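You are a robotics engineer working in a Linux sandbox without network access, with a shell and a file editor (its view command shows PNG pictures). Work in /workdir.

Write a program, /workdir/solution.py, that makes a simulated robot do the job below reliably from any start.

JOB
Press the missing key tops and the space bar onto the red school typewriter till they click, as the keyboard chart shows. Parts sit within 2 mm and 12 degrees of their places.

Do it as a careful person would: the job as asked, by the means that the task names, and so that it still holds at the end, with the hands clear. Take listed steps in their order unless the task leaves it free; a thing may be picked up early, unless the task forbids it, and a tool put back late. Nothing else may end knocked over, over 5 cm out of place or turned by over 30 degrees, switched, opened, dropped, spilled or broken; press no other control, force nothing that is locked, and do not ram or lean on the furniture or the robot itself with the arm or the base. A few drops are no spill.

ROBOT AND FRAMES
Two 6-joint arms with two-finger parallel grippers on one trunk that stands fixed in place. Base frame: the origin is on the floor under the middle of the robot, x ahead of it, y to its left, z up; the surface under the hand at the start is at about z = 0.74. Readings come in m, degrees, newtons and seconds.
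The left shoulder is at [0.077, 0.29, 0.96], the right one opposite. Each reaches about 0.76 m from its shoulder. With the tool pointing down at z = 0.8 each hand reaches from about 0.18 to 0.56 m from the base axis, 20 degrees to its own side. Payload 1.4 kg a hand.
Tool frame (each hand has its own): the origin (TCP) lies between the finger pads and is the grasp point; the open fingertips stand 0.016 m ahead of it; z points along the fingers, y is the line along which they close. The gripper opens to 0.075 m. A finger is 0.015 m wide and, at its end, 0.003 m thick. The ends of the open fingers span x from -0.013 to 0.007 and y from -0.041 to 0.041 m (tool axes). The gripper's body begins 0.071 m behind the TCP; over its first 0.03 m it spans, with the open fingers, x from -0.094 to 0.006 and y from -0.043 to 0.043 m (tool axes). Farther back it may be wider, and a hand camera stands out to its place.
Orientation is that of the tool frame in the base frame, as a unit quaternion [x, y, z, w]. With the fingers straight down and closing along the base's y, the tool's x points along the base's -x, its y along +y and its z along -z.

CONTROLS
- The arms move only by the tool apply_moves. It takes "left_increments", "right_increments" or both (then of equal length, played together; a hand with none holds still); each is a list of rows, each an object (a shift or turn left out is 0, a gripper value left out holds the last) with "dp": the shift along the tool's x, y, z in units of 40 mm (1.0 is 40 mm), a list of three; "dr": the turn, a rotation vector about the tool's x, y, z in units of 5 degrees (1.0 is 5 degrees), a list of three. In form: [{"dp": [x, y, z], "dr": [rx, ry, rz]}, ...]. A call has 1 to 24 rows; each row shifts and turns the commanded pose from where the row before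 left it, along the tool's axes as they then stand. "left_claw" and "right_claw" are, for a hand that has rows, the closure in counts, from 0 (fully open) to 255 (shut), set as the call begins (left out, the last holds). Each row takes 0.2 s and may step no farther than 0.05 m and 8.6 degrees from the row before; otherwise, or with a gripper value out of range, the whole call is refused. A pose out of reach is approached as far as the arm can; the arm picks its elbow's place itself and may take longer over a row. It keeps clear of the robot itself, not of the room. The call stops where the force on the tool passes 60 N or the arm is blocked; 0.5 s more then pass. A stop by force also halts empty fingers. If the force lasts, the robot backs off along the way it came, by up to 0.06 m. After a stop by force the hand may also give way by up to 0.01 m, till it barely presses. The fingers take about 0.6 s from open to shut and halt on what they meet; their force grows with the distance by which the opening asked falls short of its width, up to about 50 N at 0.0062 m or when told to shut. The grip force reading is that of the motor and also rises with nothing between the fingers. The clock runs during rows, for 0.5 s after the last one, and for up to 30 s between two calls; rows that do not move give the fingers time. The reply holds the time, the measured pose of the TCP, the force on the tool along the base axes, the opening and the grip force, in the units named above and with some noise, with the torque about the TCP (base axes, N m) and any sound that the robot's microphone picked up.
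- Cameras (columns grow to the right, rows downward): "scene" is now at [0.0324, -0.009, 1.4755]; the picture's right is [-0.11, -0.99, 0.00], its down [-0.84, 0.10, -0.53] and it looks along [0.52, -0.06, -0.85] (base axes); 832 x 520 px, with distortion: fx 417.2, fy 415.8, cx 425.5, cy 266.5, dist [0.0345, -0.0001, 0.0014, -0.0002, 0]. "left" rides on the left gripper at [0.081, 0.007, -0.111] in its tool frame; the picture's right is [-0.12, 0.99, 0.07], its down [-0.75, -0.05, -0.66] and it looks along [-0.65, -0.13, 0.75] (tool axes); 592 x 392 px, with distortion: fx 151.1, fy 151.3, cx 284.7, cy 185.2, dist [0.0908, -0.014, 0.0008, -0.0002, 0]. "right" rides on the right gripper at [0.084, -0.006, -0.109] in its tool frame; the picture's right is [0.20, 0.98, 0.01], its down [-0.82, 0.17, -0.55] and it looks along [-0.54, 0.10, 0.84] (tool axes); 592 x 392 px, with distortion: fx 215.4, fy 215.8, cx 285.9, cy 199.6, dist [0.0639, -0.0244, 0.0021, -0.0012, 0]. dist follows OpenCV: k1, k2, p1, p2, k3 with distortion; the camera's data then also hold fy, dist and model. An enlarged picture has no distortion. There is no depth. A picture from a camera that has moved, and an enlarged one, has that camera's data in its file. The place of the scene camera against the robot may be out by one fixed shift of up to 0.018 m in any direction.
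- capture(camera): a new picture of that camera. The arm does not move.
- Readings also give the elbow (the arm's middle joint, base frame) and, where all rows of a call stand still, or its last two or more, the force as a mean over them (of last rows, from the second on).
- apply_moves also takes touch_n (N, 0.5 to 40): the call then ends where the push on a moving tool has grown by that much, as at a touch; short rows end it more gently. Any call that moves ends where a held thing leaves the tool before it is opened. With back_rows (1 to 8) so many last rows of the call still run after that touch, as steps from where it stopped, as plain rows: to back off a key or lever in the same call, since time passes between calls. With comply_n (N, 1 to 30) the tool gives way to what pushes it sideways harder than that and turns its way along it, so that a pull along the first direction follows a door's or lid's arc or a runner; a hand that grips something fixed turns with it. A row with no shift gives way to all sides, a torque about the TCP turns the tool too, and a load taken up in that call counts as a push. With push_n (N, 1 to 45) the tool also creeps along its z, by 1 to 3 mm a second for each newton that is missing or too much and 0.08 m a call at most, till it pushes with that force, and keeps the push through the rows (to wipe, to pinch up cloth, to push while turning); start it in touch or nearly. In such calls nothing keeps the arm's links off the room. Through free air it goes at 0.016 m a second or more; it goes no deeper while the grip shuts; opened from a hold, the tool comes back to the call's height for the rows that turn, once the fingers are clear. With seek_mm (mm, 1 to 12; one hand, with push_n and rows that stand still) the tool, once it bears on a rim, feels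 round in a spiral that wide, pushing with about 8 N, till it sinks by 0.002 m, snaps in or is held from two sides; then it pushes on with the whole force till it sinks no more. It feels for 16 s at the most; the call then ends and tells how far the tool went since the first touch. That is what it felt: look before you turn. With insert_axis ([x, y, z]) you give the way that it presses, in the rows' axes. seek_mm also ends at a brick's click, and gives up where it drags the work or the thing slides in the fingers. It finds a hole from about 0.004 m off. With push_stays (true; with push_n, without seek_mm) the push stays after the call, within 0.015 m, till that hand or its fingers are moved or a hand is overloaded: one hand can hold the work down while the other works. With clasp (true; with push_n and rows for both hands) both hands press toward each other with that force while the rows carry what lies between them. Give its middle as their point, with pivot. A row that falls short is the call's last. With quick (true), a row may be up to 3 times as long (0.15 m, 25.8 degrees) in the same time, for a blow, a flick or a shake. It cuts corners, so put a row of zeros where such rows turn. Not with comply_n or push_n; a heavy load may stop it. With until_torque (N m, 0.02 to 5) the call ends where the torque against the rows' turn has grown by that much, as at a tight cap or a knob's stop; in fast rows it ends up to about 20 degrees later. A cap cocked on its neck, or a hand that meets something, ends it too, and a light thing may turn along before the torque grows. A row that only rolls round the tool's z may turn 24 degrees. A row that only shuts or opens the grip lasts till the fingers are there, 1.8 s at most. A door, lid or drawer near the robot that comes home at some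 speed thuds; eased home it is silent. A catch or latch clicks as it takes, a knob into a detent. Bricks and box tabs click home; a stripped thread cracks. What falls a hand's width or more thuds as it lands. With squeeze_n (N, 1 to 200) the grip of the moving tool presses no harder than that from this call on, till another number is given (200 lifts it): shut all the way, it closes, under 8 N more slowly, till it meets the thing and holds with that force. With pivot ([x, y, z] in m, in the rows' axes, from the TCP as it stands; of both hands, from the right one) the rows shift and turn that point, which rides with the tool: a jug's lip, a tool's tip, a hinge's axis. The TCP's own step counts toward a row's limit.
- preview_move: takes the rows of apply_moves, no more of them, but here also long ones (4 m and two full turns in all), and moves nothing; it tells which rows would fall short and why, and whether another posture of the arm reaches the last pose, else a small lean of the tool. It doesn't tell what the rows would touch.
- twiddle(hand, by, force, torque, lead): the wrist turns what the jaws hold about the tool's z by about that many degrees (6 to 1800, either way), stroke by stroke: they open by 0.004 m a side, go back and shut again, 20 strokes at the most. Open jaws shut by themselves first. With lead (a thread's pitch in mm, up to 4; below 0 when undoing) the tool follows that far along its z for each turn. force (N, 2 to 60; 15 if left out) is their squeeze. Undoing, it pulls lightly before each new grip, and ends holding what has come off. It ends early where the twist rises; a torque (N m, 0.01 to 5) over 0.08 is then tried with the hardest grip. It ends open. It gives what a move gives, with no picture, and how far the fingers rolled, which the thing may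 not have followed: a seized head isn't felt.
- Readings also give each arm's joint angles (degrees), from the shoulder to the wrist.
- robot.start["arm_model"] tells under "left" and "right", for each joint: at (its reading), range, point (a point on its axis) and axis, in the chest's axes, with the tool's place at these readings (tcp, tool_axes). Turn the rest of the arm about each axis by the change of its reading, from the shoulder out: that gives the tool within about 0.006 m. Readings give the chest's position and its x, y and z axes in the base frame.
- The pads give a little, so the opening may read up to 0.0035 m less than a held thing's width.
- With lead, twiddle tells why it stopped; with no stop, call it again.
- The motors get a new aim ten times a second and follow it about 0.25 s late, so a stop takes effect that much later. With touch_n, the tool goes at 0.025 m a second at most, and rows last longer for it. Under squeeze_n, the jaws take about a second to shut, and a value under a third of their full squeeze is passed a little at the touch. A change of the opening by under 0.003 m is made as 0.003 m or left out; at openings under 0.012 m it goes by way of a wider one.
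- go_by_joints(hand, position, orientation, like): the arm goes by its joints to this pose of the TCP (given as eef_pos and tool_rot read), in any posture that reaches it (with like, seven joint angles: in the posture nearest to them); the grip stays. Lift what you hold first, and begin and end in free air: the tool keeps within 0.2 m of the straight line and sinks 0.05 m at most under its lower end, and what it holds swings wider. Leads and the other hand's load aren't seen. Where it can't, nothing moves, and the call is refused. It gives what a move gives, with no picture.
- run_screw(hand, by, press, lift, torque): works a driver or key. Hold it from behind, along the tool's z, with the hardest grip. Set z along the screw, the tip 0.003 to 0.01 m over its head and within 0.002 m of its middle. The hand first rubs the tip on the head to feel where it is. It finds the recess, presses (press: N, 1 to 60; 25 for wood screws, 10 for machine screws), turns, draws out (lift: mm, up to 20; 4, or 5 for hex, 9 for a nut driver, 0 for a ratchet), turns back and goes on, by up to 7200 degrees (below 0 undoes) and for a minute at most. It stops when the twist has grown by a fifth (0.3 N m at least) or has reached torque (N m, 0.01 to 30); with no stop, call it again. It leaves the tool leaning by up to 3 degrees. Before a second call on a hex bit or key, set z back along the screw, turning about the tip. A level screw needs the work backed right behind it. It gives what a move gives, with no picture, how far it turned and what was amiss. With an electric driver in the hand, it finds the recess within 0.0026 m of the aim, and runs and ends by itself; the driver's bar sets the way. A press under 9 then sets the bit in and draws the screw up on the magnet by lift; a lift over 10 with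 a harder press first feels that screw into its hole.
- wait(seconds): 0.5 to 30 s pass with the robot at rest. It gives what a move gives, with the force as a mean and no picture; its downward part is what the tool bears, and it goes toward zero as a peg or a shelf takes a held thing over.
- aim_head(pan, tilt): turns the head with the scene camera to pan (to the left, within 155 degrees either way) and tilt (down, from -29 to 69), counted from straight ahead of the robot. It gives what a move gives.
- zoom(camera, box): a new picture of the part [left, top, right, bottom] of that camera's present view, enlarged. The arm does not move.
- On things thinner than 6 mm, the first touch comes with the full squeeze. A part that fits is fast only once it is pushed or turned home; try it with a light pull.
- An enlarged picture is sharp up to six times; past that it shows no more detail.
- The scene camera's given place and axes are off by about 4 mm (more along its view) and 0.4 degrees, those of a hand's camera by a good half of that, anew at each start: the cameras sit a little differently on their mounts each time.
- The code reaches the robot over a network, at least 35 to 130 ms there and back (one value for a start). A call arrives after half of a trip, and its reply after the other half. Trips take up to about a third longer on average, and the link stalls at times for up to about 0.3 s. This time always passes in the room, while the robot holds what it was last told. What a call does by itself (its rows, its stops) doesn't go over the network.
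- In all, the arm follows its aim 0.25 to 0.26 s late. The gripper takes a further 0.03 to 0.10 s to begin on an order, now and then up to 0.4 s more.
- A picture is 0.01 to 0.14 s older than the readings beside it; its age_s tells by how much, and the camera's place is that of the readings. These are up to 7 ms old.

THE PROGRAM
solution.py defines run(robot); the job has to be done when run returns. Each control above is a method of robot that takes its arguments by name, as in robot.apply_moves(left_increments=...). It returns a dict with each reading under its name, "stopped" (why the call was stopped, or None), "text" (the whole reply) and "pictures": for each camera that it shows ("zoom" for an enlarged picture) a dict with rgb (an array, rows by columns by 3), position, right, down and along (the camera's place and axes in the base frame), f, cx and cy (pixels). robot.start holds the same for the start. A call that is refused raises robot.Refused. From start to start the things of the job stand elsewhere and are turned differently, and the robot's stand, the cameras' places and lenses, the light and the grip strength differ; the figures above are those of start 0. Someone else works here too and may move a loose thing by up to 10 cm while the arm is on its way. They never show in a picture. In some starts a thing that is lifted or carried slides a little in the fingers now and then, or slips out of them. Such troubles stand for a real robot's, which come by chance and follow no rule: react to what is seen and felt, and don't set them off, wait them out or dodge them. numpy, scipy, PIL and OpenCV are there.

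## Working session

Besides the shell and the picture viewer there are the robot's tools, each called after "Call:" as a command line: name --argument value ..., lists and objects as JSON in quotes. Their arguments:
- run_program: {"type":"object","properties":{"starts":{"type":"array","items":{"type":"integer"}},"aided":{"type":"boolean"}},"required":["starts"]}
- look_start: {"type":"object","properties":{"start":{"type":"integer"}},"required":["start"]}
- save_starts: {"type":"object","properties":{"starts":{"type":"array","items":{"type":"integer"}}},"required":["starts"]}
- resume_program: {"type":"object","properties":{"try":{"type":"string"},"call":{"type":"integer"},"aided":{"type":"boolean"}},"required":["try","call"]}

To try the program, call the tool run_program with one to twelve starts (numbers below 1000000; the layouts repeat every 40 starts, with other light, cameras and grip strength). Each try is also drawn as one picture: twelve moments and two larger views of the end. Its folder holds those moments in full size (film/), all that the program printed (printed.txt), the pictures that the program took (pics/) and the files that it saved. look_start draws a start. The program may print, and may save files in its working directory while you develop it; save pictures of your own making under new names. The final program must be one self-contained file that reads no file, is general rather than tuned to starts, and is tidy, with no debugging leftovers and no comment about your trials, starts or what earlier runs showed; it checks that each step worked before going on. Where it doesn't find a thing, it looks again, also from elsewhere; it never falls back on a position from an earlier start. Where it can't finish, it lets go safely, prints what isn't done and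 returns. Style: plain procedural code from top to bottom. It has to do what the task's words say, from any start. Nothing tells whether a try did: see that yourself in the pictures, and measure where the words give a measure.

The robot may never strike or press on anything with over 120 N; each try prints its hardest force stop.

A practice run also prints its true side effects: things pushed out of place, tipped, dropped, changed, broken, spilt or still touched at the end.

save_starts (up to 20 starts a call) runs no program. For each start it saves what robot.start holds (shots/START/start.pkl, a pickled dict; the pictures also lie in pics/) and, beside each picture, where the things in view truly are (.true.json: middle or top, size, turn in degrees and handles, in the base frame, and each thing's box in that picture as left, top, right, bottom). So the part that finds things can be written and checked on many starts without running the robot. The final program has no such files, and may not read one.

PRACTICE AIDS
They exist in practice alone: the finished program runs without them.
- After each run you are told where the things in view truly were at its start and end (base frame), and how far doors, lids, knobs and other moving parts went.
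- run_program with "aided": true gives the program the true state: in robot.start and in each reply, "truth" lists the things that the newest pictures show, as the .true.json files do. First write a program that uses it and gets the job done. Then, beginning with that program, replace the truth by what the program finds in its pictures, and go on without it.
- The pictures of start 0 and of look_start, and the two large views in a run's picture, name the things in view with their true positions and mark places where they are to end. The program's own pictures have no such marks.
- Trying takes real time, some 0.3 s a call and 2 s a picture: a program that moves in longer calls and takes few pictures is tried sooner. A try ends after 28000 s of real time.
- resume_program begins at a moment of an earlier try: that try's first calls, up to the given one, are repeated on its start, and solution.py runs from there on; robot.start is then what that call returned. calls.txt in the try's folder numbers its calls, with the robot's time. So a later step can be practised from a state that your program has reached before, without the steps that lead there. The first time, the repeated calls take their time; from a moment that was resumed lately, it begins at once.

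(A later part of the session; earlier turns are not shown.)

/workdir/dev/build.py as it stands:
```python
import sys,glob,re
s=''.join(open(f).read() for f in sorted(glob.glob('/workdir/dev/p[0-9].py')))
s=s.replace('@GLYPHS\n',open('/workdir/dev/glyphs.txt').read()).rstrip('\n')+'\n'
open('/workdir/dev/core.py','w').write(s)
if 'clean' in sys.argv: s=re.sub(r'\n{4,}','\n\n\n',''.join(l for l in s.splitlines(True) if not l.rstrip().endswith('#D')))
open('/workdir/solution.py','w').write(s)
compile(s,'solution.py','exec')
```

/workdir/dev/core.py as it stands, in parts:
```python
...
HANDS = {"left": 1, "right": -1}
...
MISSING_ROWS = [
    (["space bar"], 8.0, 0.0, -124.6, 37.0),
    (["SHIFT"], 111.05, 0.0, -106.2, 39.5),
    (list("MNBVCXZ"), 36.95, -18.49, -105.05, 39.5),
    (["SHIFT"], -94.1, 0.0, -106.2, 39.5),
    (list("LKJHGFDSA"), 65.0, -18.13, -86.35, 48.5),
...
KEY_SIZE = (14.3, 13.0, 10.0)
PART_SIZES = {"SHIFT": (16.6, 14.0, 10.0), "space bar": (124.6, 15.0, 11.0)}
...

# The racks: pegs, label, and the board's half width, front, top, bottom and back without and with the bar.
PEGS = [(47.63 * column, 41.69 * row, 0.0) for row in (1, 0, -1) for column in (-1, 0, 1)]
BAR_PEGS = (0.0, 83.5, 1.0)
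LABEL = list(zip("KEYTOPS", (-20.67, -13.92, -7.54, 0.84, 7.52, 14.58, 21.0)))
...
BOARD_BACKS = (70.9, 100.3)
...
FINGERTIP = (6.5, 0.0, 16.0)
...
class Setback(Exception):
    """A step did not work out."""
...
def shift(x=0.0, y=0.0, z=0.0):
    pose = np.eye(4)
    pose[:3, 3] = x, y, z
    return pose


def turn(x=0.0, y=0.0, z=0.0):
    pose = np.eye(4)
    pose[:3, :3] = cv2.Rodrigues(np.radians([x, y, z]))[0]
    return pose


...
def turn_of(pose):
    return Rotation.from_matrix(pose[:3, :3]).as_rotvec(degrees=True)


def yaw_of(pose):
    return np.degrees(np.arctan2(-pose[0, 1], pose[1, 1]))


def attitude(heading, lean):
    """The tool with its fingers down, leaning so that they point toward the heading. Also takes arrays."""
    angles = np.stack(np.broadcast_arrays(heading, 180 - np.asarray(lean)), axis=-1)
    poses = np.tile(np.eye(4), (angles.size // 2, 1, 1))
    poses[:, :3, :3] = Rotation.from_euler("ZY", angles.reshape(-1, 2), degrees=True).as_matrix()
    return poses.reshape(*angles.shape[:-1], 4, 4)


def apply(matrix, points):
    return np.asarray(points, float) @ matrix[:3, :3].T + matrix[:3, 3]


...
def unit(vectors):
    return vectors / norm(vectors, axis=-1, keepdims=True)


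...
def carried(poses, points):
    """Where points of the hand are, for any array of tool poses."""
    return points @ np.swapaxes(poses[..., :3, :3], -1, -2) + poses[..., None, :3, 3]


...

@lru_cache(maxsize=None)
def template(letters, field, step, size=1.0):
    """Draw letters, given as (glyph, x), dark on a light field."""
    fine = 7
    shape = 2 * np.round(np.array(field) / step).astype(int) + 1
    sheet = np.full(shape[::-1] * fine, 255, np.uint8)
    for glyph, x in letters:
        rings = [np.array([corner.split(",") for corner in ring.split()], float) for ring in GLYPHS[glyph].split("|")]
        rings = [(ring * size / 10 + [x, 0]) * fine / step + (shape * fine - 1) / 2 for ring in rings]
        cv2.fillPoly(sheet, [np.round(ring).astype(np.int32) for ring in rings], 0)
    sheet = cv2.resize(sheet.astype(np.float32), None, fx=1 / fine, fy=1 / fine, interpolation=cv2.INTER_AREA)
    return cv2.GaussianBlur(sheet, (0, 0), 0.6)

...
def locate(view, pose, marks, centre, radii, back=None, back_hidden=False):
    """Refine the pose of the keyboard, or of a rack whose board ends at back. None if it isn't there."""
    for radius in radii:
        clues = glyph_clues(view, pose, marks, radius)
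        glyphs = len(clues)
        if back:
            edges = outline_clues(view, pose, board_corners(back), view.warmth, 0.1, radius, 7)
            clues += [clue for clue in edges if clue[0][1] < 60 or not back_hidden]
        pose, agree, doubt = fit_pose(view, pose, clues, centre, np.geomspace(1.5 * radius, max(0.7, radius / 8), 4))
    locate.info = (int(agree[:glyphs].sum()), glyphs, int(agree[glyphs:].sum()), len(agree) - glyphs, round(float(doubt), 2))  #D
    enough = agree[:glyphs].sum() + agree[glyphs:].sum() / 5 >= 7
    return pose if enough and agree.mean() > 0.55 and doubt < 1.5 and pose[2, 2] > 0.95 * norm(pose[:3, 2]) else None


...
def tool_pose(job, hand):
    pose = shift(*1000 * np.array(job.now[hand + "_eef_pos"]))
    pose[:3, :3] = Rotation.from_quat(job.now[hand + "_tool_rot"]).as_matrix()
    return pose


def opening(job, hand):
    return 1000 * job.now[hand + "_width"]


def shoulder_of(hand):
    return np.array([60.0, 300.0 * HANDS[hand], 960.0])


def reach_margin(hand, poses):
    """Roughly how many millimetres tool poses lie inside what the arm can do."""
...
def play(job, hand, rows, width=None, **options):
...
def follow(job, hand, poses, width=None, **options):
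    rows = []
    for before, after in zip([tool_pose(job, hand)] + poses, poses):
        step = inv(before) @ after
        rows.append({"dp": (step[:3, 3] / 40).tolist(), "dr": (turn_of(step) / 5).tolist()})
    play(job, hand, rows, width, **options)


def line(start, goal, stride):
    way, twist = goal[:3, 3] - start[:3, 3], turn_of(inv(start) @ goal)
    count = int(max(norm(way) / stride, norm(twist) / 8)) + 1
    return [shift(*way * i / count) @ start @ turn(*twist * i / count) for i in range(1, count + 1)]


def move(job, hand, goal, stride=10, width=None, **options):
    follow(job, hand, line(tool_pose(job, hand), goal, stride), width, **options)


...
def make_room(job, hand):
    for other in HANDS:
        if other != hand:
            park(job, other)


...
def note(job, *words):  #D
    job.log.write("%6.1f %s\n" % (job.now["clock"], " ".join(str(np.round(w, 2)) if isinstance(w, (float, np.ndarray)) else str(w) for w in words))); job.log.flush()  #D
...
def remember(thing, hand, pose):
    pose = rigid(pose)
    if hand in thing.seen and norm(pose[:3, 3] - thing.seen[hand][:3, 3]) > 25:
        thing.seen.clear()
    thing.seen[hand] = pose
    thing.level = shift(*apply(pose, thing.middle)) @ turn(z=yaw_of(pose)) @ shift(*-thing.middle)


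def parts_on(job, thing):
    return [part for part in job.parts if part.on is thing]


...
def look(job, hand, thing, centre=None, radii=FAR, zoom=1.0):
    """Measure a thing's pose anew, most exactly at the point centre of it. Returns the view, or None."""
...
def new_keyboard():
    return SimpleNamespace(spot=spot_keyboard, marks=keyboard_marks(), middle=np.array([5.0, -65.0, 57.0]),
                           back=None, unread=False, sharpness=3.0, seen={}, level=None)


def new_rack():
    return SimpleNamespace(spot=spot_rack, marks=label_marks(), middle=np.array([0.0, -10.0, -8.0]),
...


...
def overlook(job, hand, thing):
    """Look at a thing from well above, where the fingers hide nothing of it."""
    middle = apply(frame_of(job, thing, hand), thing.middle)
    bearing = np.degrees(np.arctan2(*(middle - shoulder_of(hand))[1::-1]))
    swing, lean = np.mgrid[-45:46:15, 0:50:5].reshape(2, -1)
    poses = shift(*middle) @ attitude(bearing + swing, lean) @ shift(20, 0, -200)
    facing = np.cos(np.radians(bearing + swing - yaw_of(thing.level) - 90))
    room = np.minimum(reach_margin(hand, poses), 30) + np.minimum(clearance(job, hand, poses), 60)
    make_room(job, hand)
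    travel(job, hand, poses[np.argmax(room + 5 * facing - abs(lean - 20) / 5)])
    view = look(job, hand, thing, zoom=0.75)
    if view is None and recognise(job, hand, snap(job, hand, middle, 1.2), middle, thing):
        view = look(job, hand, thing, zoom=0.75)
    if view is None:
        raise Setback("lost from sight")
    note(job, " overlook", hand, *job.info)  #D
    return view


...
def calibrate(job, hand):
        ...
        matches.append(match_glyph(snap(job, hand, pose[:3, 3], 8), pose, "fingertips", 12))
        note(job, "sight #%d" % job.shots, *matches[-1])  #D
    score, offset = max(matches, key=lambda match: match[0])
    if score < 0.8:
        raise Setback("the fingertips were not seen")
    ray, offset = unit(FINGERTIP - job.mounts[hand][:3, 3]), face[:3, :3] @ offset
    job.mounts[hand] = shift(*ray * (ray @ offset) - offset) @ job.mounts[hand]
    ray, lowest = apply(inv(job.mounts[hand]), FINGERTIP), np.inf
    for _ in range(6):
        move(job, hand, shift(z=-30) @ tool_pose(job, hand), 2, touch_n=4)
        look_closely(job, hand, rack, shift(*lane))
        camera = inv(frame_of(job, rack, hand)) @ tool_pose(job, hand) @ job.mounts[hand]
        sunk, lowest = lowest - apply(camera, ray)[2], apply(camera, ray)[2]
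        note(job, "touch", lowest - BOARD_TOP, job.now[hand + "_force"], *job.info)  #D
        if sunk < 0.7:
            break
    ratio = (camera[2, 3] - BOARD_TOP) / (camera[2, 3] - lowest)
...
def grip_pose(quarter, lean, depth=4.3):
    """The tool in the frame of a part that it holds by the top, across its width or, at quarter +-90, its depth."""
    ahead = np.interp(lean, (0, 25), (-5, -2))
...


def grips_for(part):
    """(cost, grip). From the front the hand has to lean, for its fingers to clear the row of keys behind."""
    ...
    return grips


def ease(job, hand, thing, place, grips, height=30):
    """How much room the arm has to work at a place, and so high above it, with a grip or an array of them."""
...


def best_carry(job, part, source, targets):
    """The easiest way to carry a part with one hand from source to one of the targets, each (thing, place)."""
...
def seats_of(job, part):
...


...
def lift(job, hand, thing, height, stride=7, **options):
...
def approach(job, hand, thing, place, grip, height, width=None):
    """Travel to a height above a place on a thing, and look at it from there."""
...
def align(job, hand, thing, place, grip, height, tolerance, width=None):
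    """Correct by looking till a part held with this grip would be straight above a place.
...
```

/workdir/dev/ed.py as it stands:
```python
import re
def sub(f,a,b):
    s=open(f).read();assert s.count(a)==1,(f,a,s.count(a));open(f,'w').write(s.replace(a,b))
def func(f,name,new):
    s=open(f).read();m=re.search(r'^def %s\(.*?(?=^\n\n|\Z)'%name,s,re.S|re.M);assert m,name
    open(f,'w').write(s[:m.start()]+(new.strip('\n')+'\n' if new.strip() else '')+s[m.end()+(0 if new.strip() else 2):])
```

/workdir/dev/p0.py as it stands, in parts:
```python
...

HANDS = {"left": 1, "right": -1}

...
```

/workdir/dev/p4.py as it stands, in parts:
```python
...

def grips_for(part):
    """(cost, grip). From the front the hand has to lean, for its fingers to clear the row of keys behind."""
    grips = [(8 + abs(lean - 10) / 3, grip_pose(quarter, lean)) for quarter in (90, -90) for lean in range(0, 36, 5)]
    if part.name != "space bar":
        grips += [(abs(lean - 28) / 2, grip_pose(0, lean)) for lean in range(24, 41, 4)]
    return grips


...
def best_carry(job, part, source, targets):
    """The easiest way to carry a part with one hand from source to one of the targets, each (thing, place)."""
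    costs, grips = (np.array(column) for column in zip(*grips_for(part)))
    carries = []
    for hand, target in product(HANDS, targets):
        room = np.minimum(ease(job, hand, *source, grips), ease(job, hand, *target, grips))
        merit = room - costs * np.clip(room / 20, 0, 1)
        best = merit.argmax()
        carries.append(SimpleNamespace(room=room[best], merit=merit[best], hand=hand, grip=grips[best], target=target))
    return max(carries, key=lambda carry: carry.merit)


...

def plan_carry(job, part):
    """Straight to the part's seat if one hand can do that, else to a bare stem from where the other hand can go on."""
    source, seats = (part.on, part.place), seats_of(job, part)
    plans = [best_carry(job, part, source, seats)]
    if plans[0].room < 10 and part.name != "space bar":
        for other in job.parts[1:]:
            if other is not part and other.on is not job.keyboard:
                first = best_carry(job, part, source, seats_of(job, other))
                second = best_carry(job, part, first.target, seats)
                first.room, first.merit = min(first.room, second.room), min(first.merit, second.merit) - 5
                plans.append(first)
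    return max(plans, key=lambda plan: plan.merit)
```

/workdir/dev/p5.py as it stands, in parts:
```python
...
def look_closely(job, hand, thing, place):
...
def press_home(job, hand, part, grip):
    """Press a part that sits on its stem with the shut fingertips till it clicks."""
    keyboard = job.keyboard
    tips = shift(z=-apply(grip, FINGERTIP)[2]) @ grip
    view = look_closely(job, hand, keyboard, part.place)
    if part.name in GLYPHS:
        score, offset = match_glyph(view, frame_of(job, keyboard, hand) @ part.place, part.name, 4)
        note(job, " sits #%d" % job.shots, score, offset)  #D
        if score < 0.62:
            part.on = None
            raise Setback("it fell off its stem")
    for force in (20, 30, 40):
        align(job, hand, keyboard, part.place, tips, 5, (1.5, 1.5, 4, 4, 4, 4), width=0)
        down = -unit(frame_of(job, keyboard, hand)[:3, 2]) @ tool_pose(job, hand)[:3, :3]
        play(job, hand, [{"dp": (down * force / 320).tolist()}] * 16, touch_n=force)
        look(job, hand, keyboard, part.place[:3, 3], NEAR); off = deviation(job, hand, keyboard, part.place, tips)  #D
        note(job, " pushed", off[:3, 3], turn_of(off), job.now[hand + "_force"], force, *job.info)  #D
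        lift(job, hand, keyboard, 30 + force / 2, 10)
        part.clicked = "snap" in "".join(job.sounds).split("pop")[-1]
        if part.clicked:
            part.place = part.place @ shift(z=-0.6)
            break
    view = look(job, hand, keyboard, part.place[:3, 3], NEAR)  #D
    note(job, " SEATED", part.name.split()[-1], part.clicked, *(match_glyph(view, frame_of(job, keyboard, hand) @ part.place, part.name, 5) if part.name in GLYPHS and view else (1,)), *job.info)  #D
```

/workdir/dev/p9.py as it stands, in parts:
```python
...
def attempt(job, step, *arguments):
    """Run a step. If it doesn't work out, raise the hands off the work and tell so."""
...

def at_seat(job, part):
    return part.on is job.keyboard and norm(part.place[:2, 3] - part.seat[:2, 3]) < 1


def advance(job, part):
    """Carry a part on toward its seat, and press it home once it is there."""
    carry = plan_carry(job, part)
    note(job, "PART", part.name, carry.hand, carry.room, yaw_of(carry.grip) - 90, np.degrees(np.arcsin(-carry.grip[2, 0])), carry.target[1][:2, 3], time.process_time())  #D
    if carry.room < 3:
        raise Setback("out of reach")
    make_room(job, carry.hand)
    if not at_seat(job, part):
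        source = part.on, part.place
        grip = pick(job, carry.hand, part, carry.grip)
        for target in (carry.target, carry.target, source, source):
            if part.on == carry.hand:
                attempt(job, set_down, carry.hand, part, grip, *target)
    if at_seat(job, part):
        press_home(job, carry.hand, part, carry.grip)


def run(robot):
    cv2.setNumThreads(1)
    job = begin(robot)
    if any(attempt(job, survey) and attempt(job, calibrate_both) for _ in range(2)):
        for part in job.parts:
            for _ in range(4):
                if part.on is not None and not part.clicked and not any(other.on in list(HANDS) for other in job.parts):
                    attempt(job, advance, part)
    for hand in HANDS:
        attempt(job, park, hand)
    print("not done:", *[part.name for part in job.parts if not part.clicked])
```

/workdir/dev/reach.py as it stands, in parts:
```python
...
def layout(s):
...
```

View /workdir/tmp/a.png

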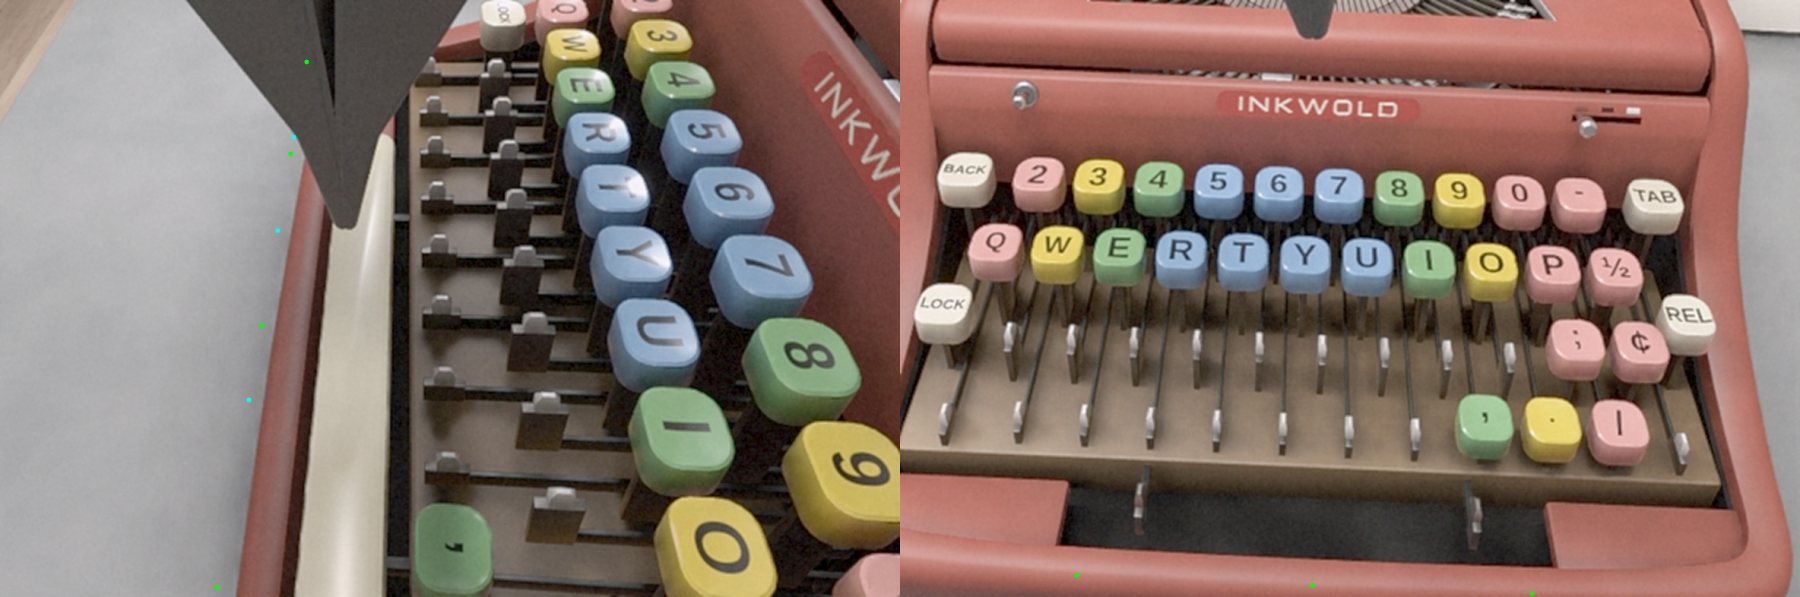

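```bash
cd /workdir/dev; cat > p6.py <<'E'
# ---------------------------------------------------------------- sliding things within reach

def bench_of(job):
    """A level frame midway between the racks, with x toward the right one."""
    right, left = sorted((rack.level[:3, 3] for rack in job.racks), key=lambda middle: middle[1])
    return shift(*(left + right) / 2) @ turn(z=bearing_of(right - left))


def intrusion(job, poses):
    """How deep the typewriter, at these poses, would be in the room of each rack, the chart and the table's edge."""
    bench = bench_of(job)
    rooms = [(rack.level, FOOTPRINT, (-100, 100, -100, rack.back + 22)) for rack in job.racks]
    rooms += [(bench, CARRIAGE_CORNERS, (130, 900, 220, 900)), (bench, FOOTPRINT, (-900, 900, -900, -125))]
    depths = []
    for frame, points, (left, right, front, back) in rooms:
        x, y, _ = np.moveaxis(carried(inv(frame) @ poses, points), -1, 0)
        depths.append(np.min([x - left, right - x, y - front, back - y], axis=0).max(axis=-1))
    return np.maximum(np.stack(depths, axis=-1), 0)


def glides_of(handle):
    """How the typewriter moves, step by step, if a handle is drawn in each of many directions."""
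    lever = handle[:2, 3] - WEIGHT_CENTRE
    glides = []
    for angle in np.radians(np.arange(0, 360, 15)):
        x, y = 20 * np.cos(angle), 20 * np.sin(angle)
        yaw = np.degrees((lever[0] * y - lever[1] * x) / (lever @ lever + FEET_RADIUS ** 2))
        step = shift(x, y) @ handle @ turn(z=yaw) @ inv(handle)
        glides.append([np.linalg.matrix_power(step, count) for count in range(11)])
    return np.array(glides)


def plan_strokes(job, goal):
    """A beam search for a few strokes that bring the typewriter near a goal. Each is (hand, handle, grip, glide)."""
    def misfit(poses):
        off = inv(goal) @ poses
        return np.maximum(norm(off[..., :2, 3], axis=-1), 30) + 5 * np.maximum(abs(bearing_of(off[..., :3, 0])), 10)

    start = job.keyboard.level
    allowed = intrusion(job, start)
    beam = [(misfit(start), 0, start, [])]
    for _ in range(5):
        found = {"best so far": beam[0]}
        for (_, spent, pose, strokes), (handle, grips) in product(beam, typewriter_handles()):
            glides = glides_of(handle)
            poses = pose @ glides
            rooms = np.array([reach_margin(hand, poses @ handle @ grip) for hand, grip in product(HANDS, grips)])
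            rooms = np.minimum.accumulate(np.minimum(rooms, 30), axis=-1)
            bumps = np.maximum.accumulate(np.maximum(intrusion(job, poses) - allowed, 0).sum(axis=-1), axis=-1)
            costs = spent + 12 + 8 * bumps + (30 - rooms.max(axis=0)) / 3 + np.arange(poses.shape[1]) / 2
            totals = costs + misfit(poses)
            for way, count in np.argwhere((rooms.max(axis=0) > 10) & (np.arange(poses.shape[1]) > 1)):
                end = poses[way, count]
                cell = (*np.round(end[:2, 3] / 50), round(yaw_of(end) / 15))
                if totals[way, count] < found.get(cell, (np.inf,))[0]:
                    hand, grip = list(product(HANDS, grips))[rooms[:, way, count].argmax()]
                    stroke = hand, handle, grip, glides[way, 1:count + 1]
                    found[cell] = totals[way, count], costs[way, count], end, strokes + [stroke]
        beam = sorted(found.values(), key=lambda entry: entry[0])[:25]
    return beam[0][3]


def typewriter_handles():
    return [(shift(*FRONT_RIM), [grip_pose(quarter, lean, 12) for lean in (40, 30, 50, 20, 10) for quarter in (90, -90)])]


def drag(job, thing, hand, handle, grip, glide, squeeze):
    """Take a thing by a handle and slide it over the table through the poses of a glide."""
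    make_room(job, hand)
    approach(job, hand, thing, handle, grip, 45, 25)
    align(job, hand, thing, handle, grip, 20, (2, 2, 3, 3, 3, 3))
    align(job, hand, thing, handle, grip, 0, (1.2, 1.2, 2, 3, 3, 3))
    play(job, hand, [{}] * 6, 0, squeeze_n=6)
    note(job, " handle", opening(job, hand), job.now[hand + "_force"])  #D
    held = 2 < opening(job, hand) < 20
    if held:
        start = tool_pose(job, hand)
        way = [start] + [thing.level @ step @ inv(thing.level) @ start for step in glide]
        follow(job, hand, [start] * 3 + [pose for pair in zip(way, way[1:]) for pose in line(*pair, 11)], 0, squeeze_n=squeeze)
        lag = inv(way[-1]) @ tool_pose(job, hand); note(job, " dragged", lag[:3, 3], turn_of(lag), opening(job, hand), job.now[hand + "_force"], job.now[hand + "_wrist_torque"])  #D
        if not job.now["stopped"]:
            reached = tool_pose(job, hand)
            move(job, hand, reached @ inv(way[-1]) @ reached)
        note(job, " eased", opening(job, hand), job.now[hand + "_force"], job.now[hand + "_wrist_torque"])  #D
        remember(thing, hand, tool_pose(job, hand) @ inv(start) @ thing.seen[hand])
    play(job, hand, [{}] * 4, 25)
    lift(job, hand, thing, 50)
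    if look(job, hand, thing) is None:
        overlook(job, hand, thing)
    note(job, " slid", thing.level[:3, 3], yaw_of(thing.level), *job.info, *[(t["centre"], t["yaw"]) for t in job.truth or [] if "typew" in t["name"]])  #D
    if not held:
        raise Setback("the fingers found no hold to slide it by")


def slide_typewriter(job):
    """Turn the typewriter to the robot and draw it near, till every stem is within reach."""
    bench = bench_of(job)
    goal = bench @ shift(0, np.clip(540 - norm(bench[:2, 3]), 30, 110))
    goal[1, 3] = np.clip(goal[1, 3], -50, 20)
    for _ in range(12):
        strokes = plan_strokes(job, goal)
        note(job, "STROKES", job.keyboard.level[:3, 3], yaw_of(job.keyboard.level), goal[:3, 3], yaw_of(goal), [(s[0], len(s[3]), round(yaw_of(s[3][-1]))) for s in strokes], time.process_time())  #D
        if not strokes:
            return
        drag(job, job.keyboard, *strokes[0], 45)


def slide_rack(job, rack, way):
    """Slide a rack some way over the table, by the bare peg that best leads it."""
    ahead = unit(way @ rack.level[:3, :3])
    pegs = [shift(x, y, PEG_TOP) for x, y, _ in PEGS
            if all(norm(part.place[:2, 3] - (x, y)) > 25 for part in parts_on(job, rack))]
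    grips = [grip_pose(0, lean, 7) for lean in (20, 30, 40)]
    hand, peg, grip = max(product(HANDS, pegs, grips), key=lambda hold: (
        ease(job, hold[0], rack, *hold[1:]) + ease(job, hold[0], rack, shift(*norm(way) * ahead) @ hold[1], hold[2])
        + hold[1][:3, 3] @ ahead / 5 - abs(np.cross(hold[1][:3, 3], ahead)[2]) / 2))
    drag(job, rack, hand, peg, grip, [shift(*norm(way) * ahead)], 15)


E
cat > e20.py <<'E'
from ed import *
sub('p0.py','''
# The racks:''','''# For sliding it: its outline, the middle of its front rim, and how its weight bears on the table.
FOOTPRINT = np.array([(x, y, 0) for x in np.linspace(-128, 142, 8) for y in np.linspace(-144, 140, 8)
                      if x in (-128, 142) or y in (-144, 140)])
CARRIAGE_CORNERS = np.array(list(product((-170, 0, 175), (55, 145), (0,))) + [(-128, -144, 0), (142, -144, 0)])
FRONT_RIM = (8.0, -139.5, 26.0)
WEIGHT_CENTRE, FEET_RADIUS = (5.0, 10.0), 133.0

# The racks:''')
sub('p0.py','BAR_PEGS = (0.0, 83.5, 1.0)','BAR_PEGS, PEG_TOP = (0.0, 83.5, 1.0), -5.5')
sub('p0.py','''def attitude(''','''def bearing_of(vectors):
    return np.degrees(np.arctan2(vectors[..., 1], vectors[..., 0]))


def attitude(''')
sub('p3.py','np.degrees(np.arctan2(*(middle - shoulder_of(hand))[1::-1]))','bearing_of(middle - shoulder_of(hand))')
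sub('p1.py','''    for radius in radii:
        clues = glyph''','''    expected = apply(pose, centre)
    for radius in radii:
        clues = glyph''')
sub('p1.py','''    enough = agree[:glyphs].sum() + agree[glyphs:].sum() / 5 >= 7
''','''    letters, edges = agree[:glyphs].sum(), agree[glyphs:].sum()
    enough = letters + edges / 5 >= 7 and (letters >= 3 or norm(apply(pose, centre) - expected) < radii[0])
''')
E
python3 e20.py; python3 build.py; cat > tp.py <<'E'
import sys,time
from reach import layout
from core import *
def mkjob(s):
    sc,W,R=layout(s);parts=[SimpleNamespace(name=name, size=PART_SIZES.get(name, KEY_SIZE), seat=shift(x + pitch * i, y, z),on=None, place=None, clicked=False) for names, x, pitch, y, z in MISSING_ROWS for i, name in enumerate(names)]
    job=SimpleNamespace(parts=parts,size=sc,keyboard=new_keyboard(),racks=[]);W[:3,3]*=1000;job.keyboard.level=W
    for h,names in (('right','B X SHIFT C J F M A H'),('left','S N K L SHIFT G V D Z')):
        r=new_rack();r.level=R[h].copy();r.level[:3,3]*=1000;job.racks.append(r)
        for n,peg in zip(names.split(),PEGS):
            p=next(p for p in parts if p.name==n and p.on is None);p.on,p.place=r,shift(*peg)
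    job.racks[0].back=BOARD_BACKS[1];parts[0].on,parts[0].place=job.racks[0],shift(*BAR_PEGS)
    return job
if __name__=='__main__':
  for s in map(int,sys.argv[1:]):
    job=mkjob(s);bench=bench_of(job);goal = bench @ shift(0, np.clip(540 - norm(bench[:2, 3]), 30, 110));goal[1, 3] = np.clip(goal[1, 3], -50, 20);t=time.time()
    st=plan_strokes(job,goal);P=job.keyboard.level;print(s,'goal',goal[:2,3].round(),round(yaw_of(goal)),intrusion(job,P).round(),'%.1fs'%(time.time()-t))
    for h,hd,g,gl in st: I=intrusion(job,P@gl).max(0);P=P@gl[-1];print('  ',h,hd[:2,3],round(yaw_of(g)-90),round(np.degrees(np.arcsin(-g[2,0]))),len(gl),P[:2,3].round(),round(yaw_of(P)),I.round())
    job.keyboard.level=P;print('  ',[(p.name,round(c.room)) for p in job.parts for c in [best_carry(job,p,(p.on,p.place),seats_of(job,p))] if c.room<10])
E
python3 tp.py 3 14 16 27 37 24 8 34 17
```

```text
3 goal [487.  20.] -90 [ 0.  0. 37.  0.] 1.0s
   left [   8.  -139.5] 90 40 10 [480.  89.] -144 [ 0.  0. 19.  0.]
   right [   8.  -139.5] 90 40 9 [460.   1.] -107 [10.  1.  0.  0.]
   []
14 goal [533.  20.] -96 [0. 0. 0. 0.] 1.0s
   [('space bar', -7), ('B', 5), ('C', -16), ('X', -27), ('F', 3), ('A', 4)]
16 goal [538.  20.] -88 [0. 0. 8. 0.] 1.0s
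   left [   8.  -139.5] 90 40 8 [607.  92.] -147 [0. 0. 0. 0.]
   left [   8.  -139.5] 90 30 7 [582.  26.] -118 [0. 3. 0. 0.]
   left [   8.  -139.5] -90 40 5 [538.  -7.] -97 [0. 0. 0. 0.]
   [('space bar', 10), ('B', 9)]
27 goal [539. -24.] -90 [0. 0. 0. 0.] 1.0s
   left [   8.  -139.5] 90 40 9 [585. -17.] -141 [0. 0. 0. 0.]
   [('X', -2), ('A', -28)]
37 goal [539. -30.] -94 [0. 0. 5. 0.] 1.0s
   left [   8.  -139.5] 90 40 6 [594.  30.] -159 [0. 0. 0. 0.]
   left [   8.  -139.5] 90 10 10 [551. -60.] -117 [0. 0. 0. 0.]
   left [   8.  -139.5] -90 40 2 [532. -72.] -109 [0. 0. 0. 0.]
   []
24 goal [564.  20.] -86 [0. 9. 0. 0.] 0.9s
   left [   8.  -139.5] -90 40 6 [584.  79.] -77 [0. 6. 1. 0.]
   [('space bar', -50)]
8 goal [551. -50.] -97 [ 0.  0. 43.  0.] 1.0s
   right [   8.  -139.5] 90 40 5 [569. -63.] -105 [ 0.  0. 23.  0.]
   []
34 goal [537.  20.] -92 [0. 0. 0. 0.] 1.0s
   []Traceback (most recent call last):
  File "/workdir/dev/tp.py", line 15, in <module>
    job=mkjob(s);bench=bench_of(job);goal = bench @ shift(0, np.clip(540 - norm(bench[:2, 3]), 30, 110));goal[1, 3] = np.clip(goal[1, 3], -50, 20);t=time.time()
  File "/workdir/dev/tp.py", line 8, in mkjob
    r=new_rack();r.level=R[h].copy();r.level[:3,3]*=1000;job.racks.append(r)
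                         ~^^^
KeyError: 'left'
```

```bash
cd /workdir/dev; cat > e21.py <<'E'
from ed import *
func('p6.py','plan_strokes','''def plan_strokes(job):
    """Search for a few strokes that bring the typewriter between the racks, facing the robot.

    Each stroke is (hand, handle, grip, glide).
    """
    def misfit(poses):
        off = inv(goal) @ poses
        return np.maximum(norm(off[..., :2, 3], axis=-1), 30) + 5 * np.maximum(abs(bearing_of(off[..., :3, 0])), 10)

    bench, start = bench_of(job), job.keyboard.level
    goal = bench @ shift(0, np.clip(540 - norm(bench[:2, 3]), 30, 110))
    goal[1, 3] = np.clip(goal[1, 3], -50, 20)
    allowed = intrusion(job, start)
    waiting, done = {"start": (misfit(start), 0, start, [])}, {}
    while waiting and len(done) < 300:
        cell = min(waiting, key=lambda cell: waiting[cell][0])
        _, spent, pose, strokes = done[cell] = waiting.pop(cell)
        for handle, grips in typewriter_handles():
            glides, holds = glides_of(*handle[:2, 3]), list(product(HANDS, grips))
            poses, counts = pose @ glides, np.arange(glides.shape[1])
            rooms = np.array([reach_margin(hand, poses @ handle @ grip) for hand, grip in holds])
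            rooms = np.minimum.accumulate(np.minimum(rooms, 30), axis=-1)
            bumps = np.maximum.accumulate(np.maximum(intrusion(job, poses) - allowed, 0).sum(axis=-1), axis=-1)
            costs = spent + 12 + 8 * bumps + (30 - rooms.max(axis=0)) / 3 + counts / 2
            totals = costs + misfit(poses)
            for way, count in np.argwhere((rooms.max(axis=0) > 10) & (counts > 1) & (bumps < 20)):
                end = poses[way, count]
                cell = (*np.round(end[:2, 3] / 40), round(yaw_of(end) / 12))
                if cell not in done and totals[way, count] < waiting.get(cell, (np.inf,))[0]:
                    hand, grip = holds[rooms[:, way, count].argmax()]
                    stroke = hand, handle, grip, glides[way, 1:count + 1]
                    waiting[cell] = totals[way, count], costs[way, count], end, strokes + [stroke]
    return min(done.values(), key=lambda entry: entry[0])[3]
''')
func('p6.py','glides_of','''@lru_cache(maxsize=None)
def glides_of(*handle):
    """How the typewriter moves, step by step, if a point of it is drawn in each of many directions."""
    lever = np.subtract(handle, WEIGHT_CENTRE)
    glides = []
    for angle in np.radians(np.arange(0, 360, 15)):
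        x, y = 20 * np.cos(angle), 20 * np.sin(angle)
        yaw = np.degrees((lever[0] * y - lever[1] * x) / (lever @ lever + FEET_RADIUS ** 2))
        step = shift(x, y) @ shift(*handle) @ turn(z=yaw) @ inv(shift(*handle))
        glides.append([np.linalg.matrix_power(step, count) for count in range(11)])
    return np.array(glides)
''')
func('p6.py','slide_typewriter','''def plan_pull(job, part):
    """The shortest pull on its rack after which a part can be carried: zero if it needs none, None if none helps."""
    rack = part.on
    ways = [np.zeros(3)]
    if rack is not job.keyboard:
        ways += [length * unit((shoulder_of(hand) - rack.level[:3, 3]) * [1, 1, 0])
                 for length, hand in product(range(20, 110, 10), HANDS) if part.name == "space bar"]
    for way in ways:
        moved = SimpleNamespace(level=shift(*way) @ rack.level, seen={hand: shift(*way) @ pose for hand, pose in rack.seen.items()})
        if plan_carry(job, part, (moved, part.place)).room > (14 if way.any() else 7):
            return way
    return None


def slide_typewriter(job):
    """Turn the typewriter to the robot and draw it near, but only till every part can be brought to its stem."""
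    for _ in range(12):
        if all(plan_pull(job, part) is not None for part in job.parts if part.on is not None):
            return
        strokes = plan_strokes(job)
        note(job, "STROKES", job.keyboard.level[:3, 3], yaw_of(job.keyboard.level), [(s[0], len(s[3]), round(yaw_of(s[3][-1]))) for s in strokes], time.process_time())  #D
        if not strokes:
            return
        attempt(job, drag, job.keyboard, *strokes[0], 45)
''')
sub('p4.py','def plan_carry(job, part):','def plan_carry(job, part, source):')
sub('p4.py','    source, seats = (part.on, part.place), seats_of(job, part)\n','    seats = seats_of(job, part)\n')
sub('p9.py','    carry = plan_carry(job, part)\n','''    way = plan_pull(job, part)
    if way is not None and way.any():
        slide_rack(job, part.on, way)
    carry = plan_carry(job, part, (part.on, part.place))
''')
sub('p9.py','''        for part in job.parts:
            for _ in range(4):''','''        slide_typewriter(job)
        for part in order_of_work(job):
            if sum(part.clicked for part in job.parts) >= LIMIT: break  #D
            for _ in range(4):''')
sub('p9.py','def run(robot):','''def order_of_work(job):
    """Row by row, but first the keys that need a bare stem to change hands, and one whose peg is needed as a handle."""
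    parts = [part for part in job.parts if part.on is not None]
    ranks = [-2 if part.name == "space bar" else -int(best_carry(job, part, (part.on, part.place), seats_of(job, part)).room < 14)
             for part in parts]
    bar = job.parts[0]
    if bar.on is not None and np.any(plan_pull(job, bar)):
        ranks = [-3 if part.on is bar.on and np.allclose(part.place[:3, 3], PEGS[7]) else rank for part, rank in zip(parts, ranks)]
    return [parts[i] for i in np.argsort(ranks, kind="stable")]


def run(robot):''')
sub('p0.py','HANDS = {','LIMIT = 2  #D\nHANDS = {')
E
python3 e21.py; python3 build.py; sed -i 's/plan_strokes(job,goal)/plan_strokes(job)/' tp.py; python3 tp.py 3 14 16 27 37 24; python3 - <<'E'
from tp import *
for s in range(40):
    try: job=mkjob(s)
    except KeyError: continue
    w=[(p.name,None if x is None else round(norm(x))) for p in job.parts for x in [plan_pull(job,p)] if x is None or x.any()]
    if w: print(s,w[:3],len(w),end='; ')
E
```

```text
3 goal [487.  20.] -90 [ 0.  0. 37.  0.] 2.4s
   left [   8.  -139.5] 90 40 10 [480.  89.] -144 [ 0.  0. 19.  0.]
   right [   8.  -139.5] 90 40 9 [460.   1.] -107 [10.  1.  0.  0.]
   []
14 goal [533.  20.] -96 [0. 0. 0. 0.] 0.4s
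   [('space bar', -7), ('B', 5), ('C', -16), ('X', -27), ('F', 3), ('A', 4)]
16 goal [538.  20.] -88 [0. 0. 8. 0.] 2.3s
   left [   8.  -139.5] 90 40 10 [598.  42.] -137 [0. 0. 0. 0.]
   left [   8.  -139.5] 90 40 2 [576.  38.] -129 [0. 0. 0. 0.]
   right [   8.  -139.5] 90 40 7 [541. -19.] -99 [8. 0. 0. 2.]
   [('B', -1)]
27 goal [539. -24.] -90 [0. 0. 0. 0.] 2.2s
   left [   8.  -139.5] 90 40 9 [585. -17.] -141 [0. 0. 0. 0.]
   [('X', -2), ('A', -28)]
37 goal [539. -30.] -94 [0. 0. 5. 0.] 2.3s
   left [   8.  -139.5] 90 40 10 [548.   3.] -140 [0. 0. 0. 0.]
   left [   8.  -139.5] 90 20 5 [554. -58.] -121 [0. 1. 0. 0.]
   left [   8.  -139.5] -90 40 3 [505. -56.] -112 [0. 0. 0. 0.]
   []
24 goal [564.  20.] -86 [0. 9. 0. 0.] 2.3s
   left [   8.  -139.5] -90 40 6 [584.  79.] -77 [0. 6. 1. 0.]
   [('space bar', -50)]
3 [('space bar', None), ('SHIFT', None), ('M', None)] 11; 4 [('A', None)] 1; 14 [('space bar', None)] 1; 16 [('space bar', None), ('SHIFT', None), ('M', None)] 16; 19 [('space bar', None), ('SHIFT', None), ('M', None)] 19; 21 [('space bar', 20)] 1; 23 [('space bar', 30)] 1; 24 [('space bar', None)] 1; 27 [('space bar', None), ('SHIFT', None), ('M', None)] 16; 28 [('space bar', 30)] 1; 30 [('space bar', None)] 1; 32 [('space bar', 50)] 1; 33 [('space bar', None), ('SHIFT', None), ('M', None)] 19; 37 [('space bar', None), ('SHIFT', None), ('M', None)] 16; 
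```

```bash
cd /workdir/dev; python3 - <<'E'
from tp import *
for s,n in ((4,'A'),(14,'space bar'),(14,'X'),(24,'space bar'),(30,'space bar')):
    job=mkjob(s);p=next(p for p in job.parts if p.name==n);G=np.array([g for c,g in grips_for(p)]);print(s,n,job.keyboard.level[:2,3].round())
    print('  src R',ease(job,'right',p.on,p.place,G).round().astype(int))
    for h in HANDS:
        for t in seats_of(job,p)[:1]: print('  dst',h[0],ease(job,h,*t,G).round().astype(int))
job=mkjob(27);print(bench_of(job)[:2,3],[r.level[:2,3] for r in job.racks])
E
```

```text
4 A [527. -79.]
  src R [ 19  12   5  -2  -9 -17 -25 -33  35  35  35  35  35  35  35  35   5  -7 -17 -26 -33]
  dst l [ 14  11   7   3  -2 -13 -31 -37  13  23  32  35  35  35  35  24  35  35  35  35  35]
  dst r [-15   1  17  34  35  35  35  24 -33 -35 -39 -42 -46 -50 -55 -62  35  35  35  35  35]
14 space bar [458.  35.]
  src R [  13   35   35   35   35   35   35   35   -8  -34  -58  -80  -98 -114 -129 -123]
  dst l [ 35  35  35  35  35  35  35  35 -79 -81 -83 -85 -88 -90 -93 -95]
  dst r [-105  -91  -77  -63  -49  -35  -21   -7  -46  -60  -74  -88 -103 -118 -133 -148]
14 X [458.  35.]
  src R [  13   35   35   35   35   35   35   35   -8  -34  -58  -80  -98 -114 -129 -123   35   35   35   35   35]
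  dst l [  1  21  34  29  23  21  21  21 -81 -82 -84 -86 -88 -91 -93 -95  35  35  35  35  35]
  dst r [-137 -122 -106  -90  -75  -59  -43  -27  -71  -87 -103 -119 -135 -151 -167 -183 -146 -159 -172 -184 -197]
24 space bar [648. 129.]
  src R [-50 -50 -50 -50 -51 -53 -55 -58 -51 -50 -50 -50 -51 -52 -54 -57]
  dst l [ 34  31  27  23  19  13   3 -18  18  23  27  30  33  35  35  35]
  dst r [-153 -136 -119 -102  -84  -67  -49  -32  -81  -98 -115 -133 -150 -168 -185 -202]
30 space bar [637. 102.]
  src R [-32 -25 -18 -12  -6  -1   4   9  -5 -10 -17 -24 -31 -39 -48 -57]
  dst l [-42 -45 -48 -51 -54 -60 -77 -94 -46 -29 -12   5  23  35  35  35]
  dst r [-69 -64 -59 -54 -50 -47 -44 -41 -49 -53 -58 -63 -68 -75 -81 -89]
[490.2  -23.95] [array([ 492.38, -311.78]), array([488.02, 263.89])]
```

```bash
cd /workdir/dev; cat > e22.py <<'E'
from ed import *
sub('p4.py','merit = room - costs * np.clip(room / 20, 0, 1)','merit = room + 2 * np.minimum(room, 14) - costs')
sub('p4.py','plans[0].room < 10 and','plans[0].room < 14 and')
sub('p4.py','''                first.room, first.merit = min(first.room, second.room), min(first.merit, second.merit) - 5
''','''                neighbours = sum(norm((near.place - other.seat)[:2, 3] * (1, 3)) < 25 for near in parts_on(job, job.keyboard))
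                first.room = min(first.room, second.room)
                first.merit = min(first.merit, second.merit) - 8 - 6 * neighbours
''')
sub('p6.py','''        _, spent, pose, strokes = done[cell] = waiting.pop(cell)
''','''        _, spent, pose, strokes = done[cell] = waiting.pop(cell)
        if strokes and workable(SimpleNamespace(**vars(job) | {"keyboard": moved(job.keyboard, pose @ inv(start))}), 18):
            return strokes
''')
func('p6.py','plan_pull','''def moved(thing, change):
    return SimpleNamespace(level=change @ thing.level, seen={hand: change @ pose for hand, pose in thing.seen.items()})


def plan_pull(job, room):
    """The shortest pull on its rack that lets the space bar be carried: zero if it needs none, None if none helps."""
    bar = job.parts[0]
    if not any(bar.on is rack for rack in job.racks):
        return np.zeros(3)
    for length, hand in product((0, 25, 35, 45, 60, 80, 100), HANDS):
        way = length * unit((shoulder_of(hand) - bar.on.level[:3, 3]) * [1, 1, 0])
        if plan_carry(job, bar, (moved(bar.on, shift(*way)), bar.place)).room > room + 5 * (length > 0):
            return way
    return None


def workable(job, room):
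    return plan_pull(job, room) is not None and all(
        plan_carry(job, part, (part.on, part.place)).room > room for part in job.parts[1:] if part.on is not None)
''')
sub('p6.py','if all(plan_pull(job, part) is not None for part in job.parts if part.on is not None):','if workable(job, 9):')
sub('p9.py','''    way = plan_pull(job, part)
    if way is not None and way.any():
        slide_rack(job, part.on, way)
''','''    if part.name == "space bar" and np.any(plan_pull(job, 7)):
        return slide_rack(job, part.on, plan_pull(job, 7))
''')
sub('p9.py','''    bar = job.parts[0]
    if bar.on is not None and np.any(plan_pull(job, bar)):
        ranks = [-3 if part.on is bar.on and''','''    if np.any(plan_pull(job, 7)):
        ranks = [-3 if part.on is job.parts[0].on and''')
sub('p9.py','for _ in range(4):','for _ in range(6):')
sub('p6.py','[shift(*norm(way) * ahead)], 15)','[shift(*(norm(way) + 6) * ahead)], 15)')
E
python3 e22.py; python3 build.py; sed -i 's/best_carry(job,p,(p.on,p.place),seats_of(job,p))\] if c.room<10\]/best_carry(job,p,(p.on,p.place),seats_of(job,p))] if c.room<10],workable(job,18),plan_pull(job,7)/' tp.py; python3 tp.py 3 14 16 27 37 24 30; python3 - <<'E'
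from tp import *
for s in range(40):
    try: job=mkjob(s)
    except KeyError: continue
    w=workable(job,9);p=plan_pull(job,7)
    if not w or np.any(p): print(s,w,p is not None and round(norm(p)),end='; ')
E
```

```text
3 goal [487.  20.] -90 [ 0.  0. 37.  0.] 0.1s
   left [   8.  -139.5] 90 40 10 [480.  89.] -144 [ 0.  0. 19.  0.]
   right [   8.  -139.5] 90 40 9 [460.   1.] -107 [10.  1.  0.  0.]
   [] True [-0.  0.  0.]
14 goal [533.  20.] -96 [0. 0. 0. 0.] 3.2s
   [('space bar', -7), ('B', 5), ('C', -16), ('X', -27), ('F', 3), ('A', 4)] False None
16 goal [538.  20.] -88 [0. 0. 8. 0.] 0.5s
   left [   8.  -139.5] 90 40 10 [598.  42.] -137 [0. 0. 0. 0.]
   left [   8.  -139.5] 90 40 3 [566.  34.] -125 [0. 0. 0. 0.]
   [('X', 4), ('A', -25)] True [-0.  0.  0.]
27 goal [539. -24.] -90 [0. 0. 0. 0.] 0.4s
   left [   8.  -139.5] 90 40 6 [611.  -5.] -153 [0. 0. 0. 0.]
   left [   8.  -139.5] 90 40 4 [566.  -5.] -137 [0. 8. 0. 1.]
   [('A', -16)] True [-0.  0.  0.]
37 goal [539. -30.] -94 [0. 0. 5. 0.] 0.1s
   left [   8.  -139.5] 90 40 10 [548.   3.] -140 [0. 0. 0. 0.]
   left [   8.  -139.5] 90 10 6 [558. -70.] -117 [0. 1. 0. 0.]
   [] True [-0.  0.  0.]
24 goal [564.  20.] -86 [0. 9. 0. 0.] 0.1s
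   left [   8.  -139.5] -90 40 6 [584.  79.] -77 [0. 6. 1. 0.]
   [('space bar', -50)] True [-78.88 -13.34   0.  ]
30 goal [538.  20.] -87 [0. 0. 0. 0.] 0.3s
   left [   8.  -139.5] -90 40 5 [561. 112.] -81 [0. 0. 0. 0.]
   [('space bar', 9), ('A', -4)] True [-0.  0.  0.]
3 False False; 14 False False; 16 False False; 19 False False; 21 True 25; 23 True 25; 24 False False; 27 False False; 28 True 25; 30 False False; 32 True 45; 33 False False; 37 False False; 
```

```bash
cd /workdir/dev; cat > e23.py <<'E'
from ed import *
func('p4.py','grips_for','''def grips_for(part):
    """(cost, grip). From the front the hand has to lean, for its fingers to clear the row of keys behind."""
    grips = [(8 + abs(lean - 10) / 3, grip_pose(quarter, lean)) for quarter in (90, -90) for lean in range(0, 36, 5)]
    if part.name == "space bar":
        return grips + [(cost + 18, shift(-32 * grip[1, 1]) @ grip) for cost, grip in grips]
    return grips + [(abs(lean - 28) * 0.8, grip_pose(0, lean)) for lean in range(24, 41, 4)]
''')
sub('p5.py','''    tips = shift(z=-apply(grip, FINGERTIP)[2]) @ grip
    view = look_closely(job, hand, keyboard, part.place)
''','''    tips = shift(z=-apply(grip, FINGERTIP)[2]) @ grip
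    view = approach(job, hand, keyboard, part.place, tips, 22, width=0)
''')
sub('p5.py','(1.5, 1.5, 4, 4, 4, 4), width=0','(1.5, 1.5, 3, 4, 4, 4)')
sub('p9.py','''    if at_seat(job, part):
        press''','''    if at_seat(job, part) and norm(apply(carry.grip, FINGERTIP)) < 15:
        press''')
sub('p4.py','''    seats = seats_of(job, part)
''','''    seats = [source] if at_seat(job, part) else seats_of(job, part)
''')
func('p9.py','at_seat','')
sub('p4.py','def plan_carry(','''def at_seat(job, part):
    return part.on is job.keyboard and norm(part.place[:2, 3] - part.seat[:2, 3]) < 1


def plan_carry(''')
E
python3 e23.py; python3 build.py;  python3 - <<'E'
from tp import *
job=mkjob(14);print([apply(g,FINGERTIP)[0].round() for c,g in grips_for(job.parts[0])][::4],[g[0,2].round(1) for c,g in grips_for(job.parts[0])][::4])
for s in range(40):
    try: job=mkjob(s)
    except KeyError: continue
    w=workable(job,9);p=plan_pull(job,7)
    if not w or np.any(p): print(s,w,p is not None and round(norm(p)),end='; ')
    if s in (14,32,8): print([p.name for p in order_of_work(job)])
E
```

```text
[np.float64(5.0), np.float64(3.0), np.float64(-5.0), np.float64(-3.0), np.float64(37.0), np.float64(35.0), np.float64(-37.0), np.float64(-35.0)] [np.float64(-0.0), np.float64(-0.3), np.float64(0.0), np.float64(0.3), np.float64(-0.0), np.float64(-0.3), np.float64(0.0), np.float64(0.3)]
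3 False 60; ['space bar', 'L', 'K', 'G', 'A', 'SHIFT', 'M', 'N', 'B', 'V', 'C', 'X', 'Z', 'SHIFT', 'J', 'H', 'F', 'D', 'S']
['space bar', 'B', 'C', 'X', 'F', 'A', 'SHIFT', 'M', 'N', 'V', 'Z', 'SHIFT', 'L', 'K', 'J', 'H', 'G', 'D', 'S']
16 False False; 19 False False; 21 True 25; 23 True 25; 24 False False; 27 False False; 28 True 25; 30 False False; 32 True 45; ['A', 'space bar', 'N', 'L', 'K', 'SHIFT', 'M', 'B', 'V', 'C', 'X', 'Z', 'SHIFT', 'J', 'H', 'G', 'F', 'D', 'S']
33 False False; 37 False False; 
```

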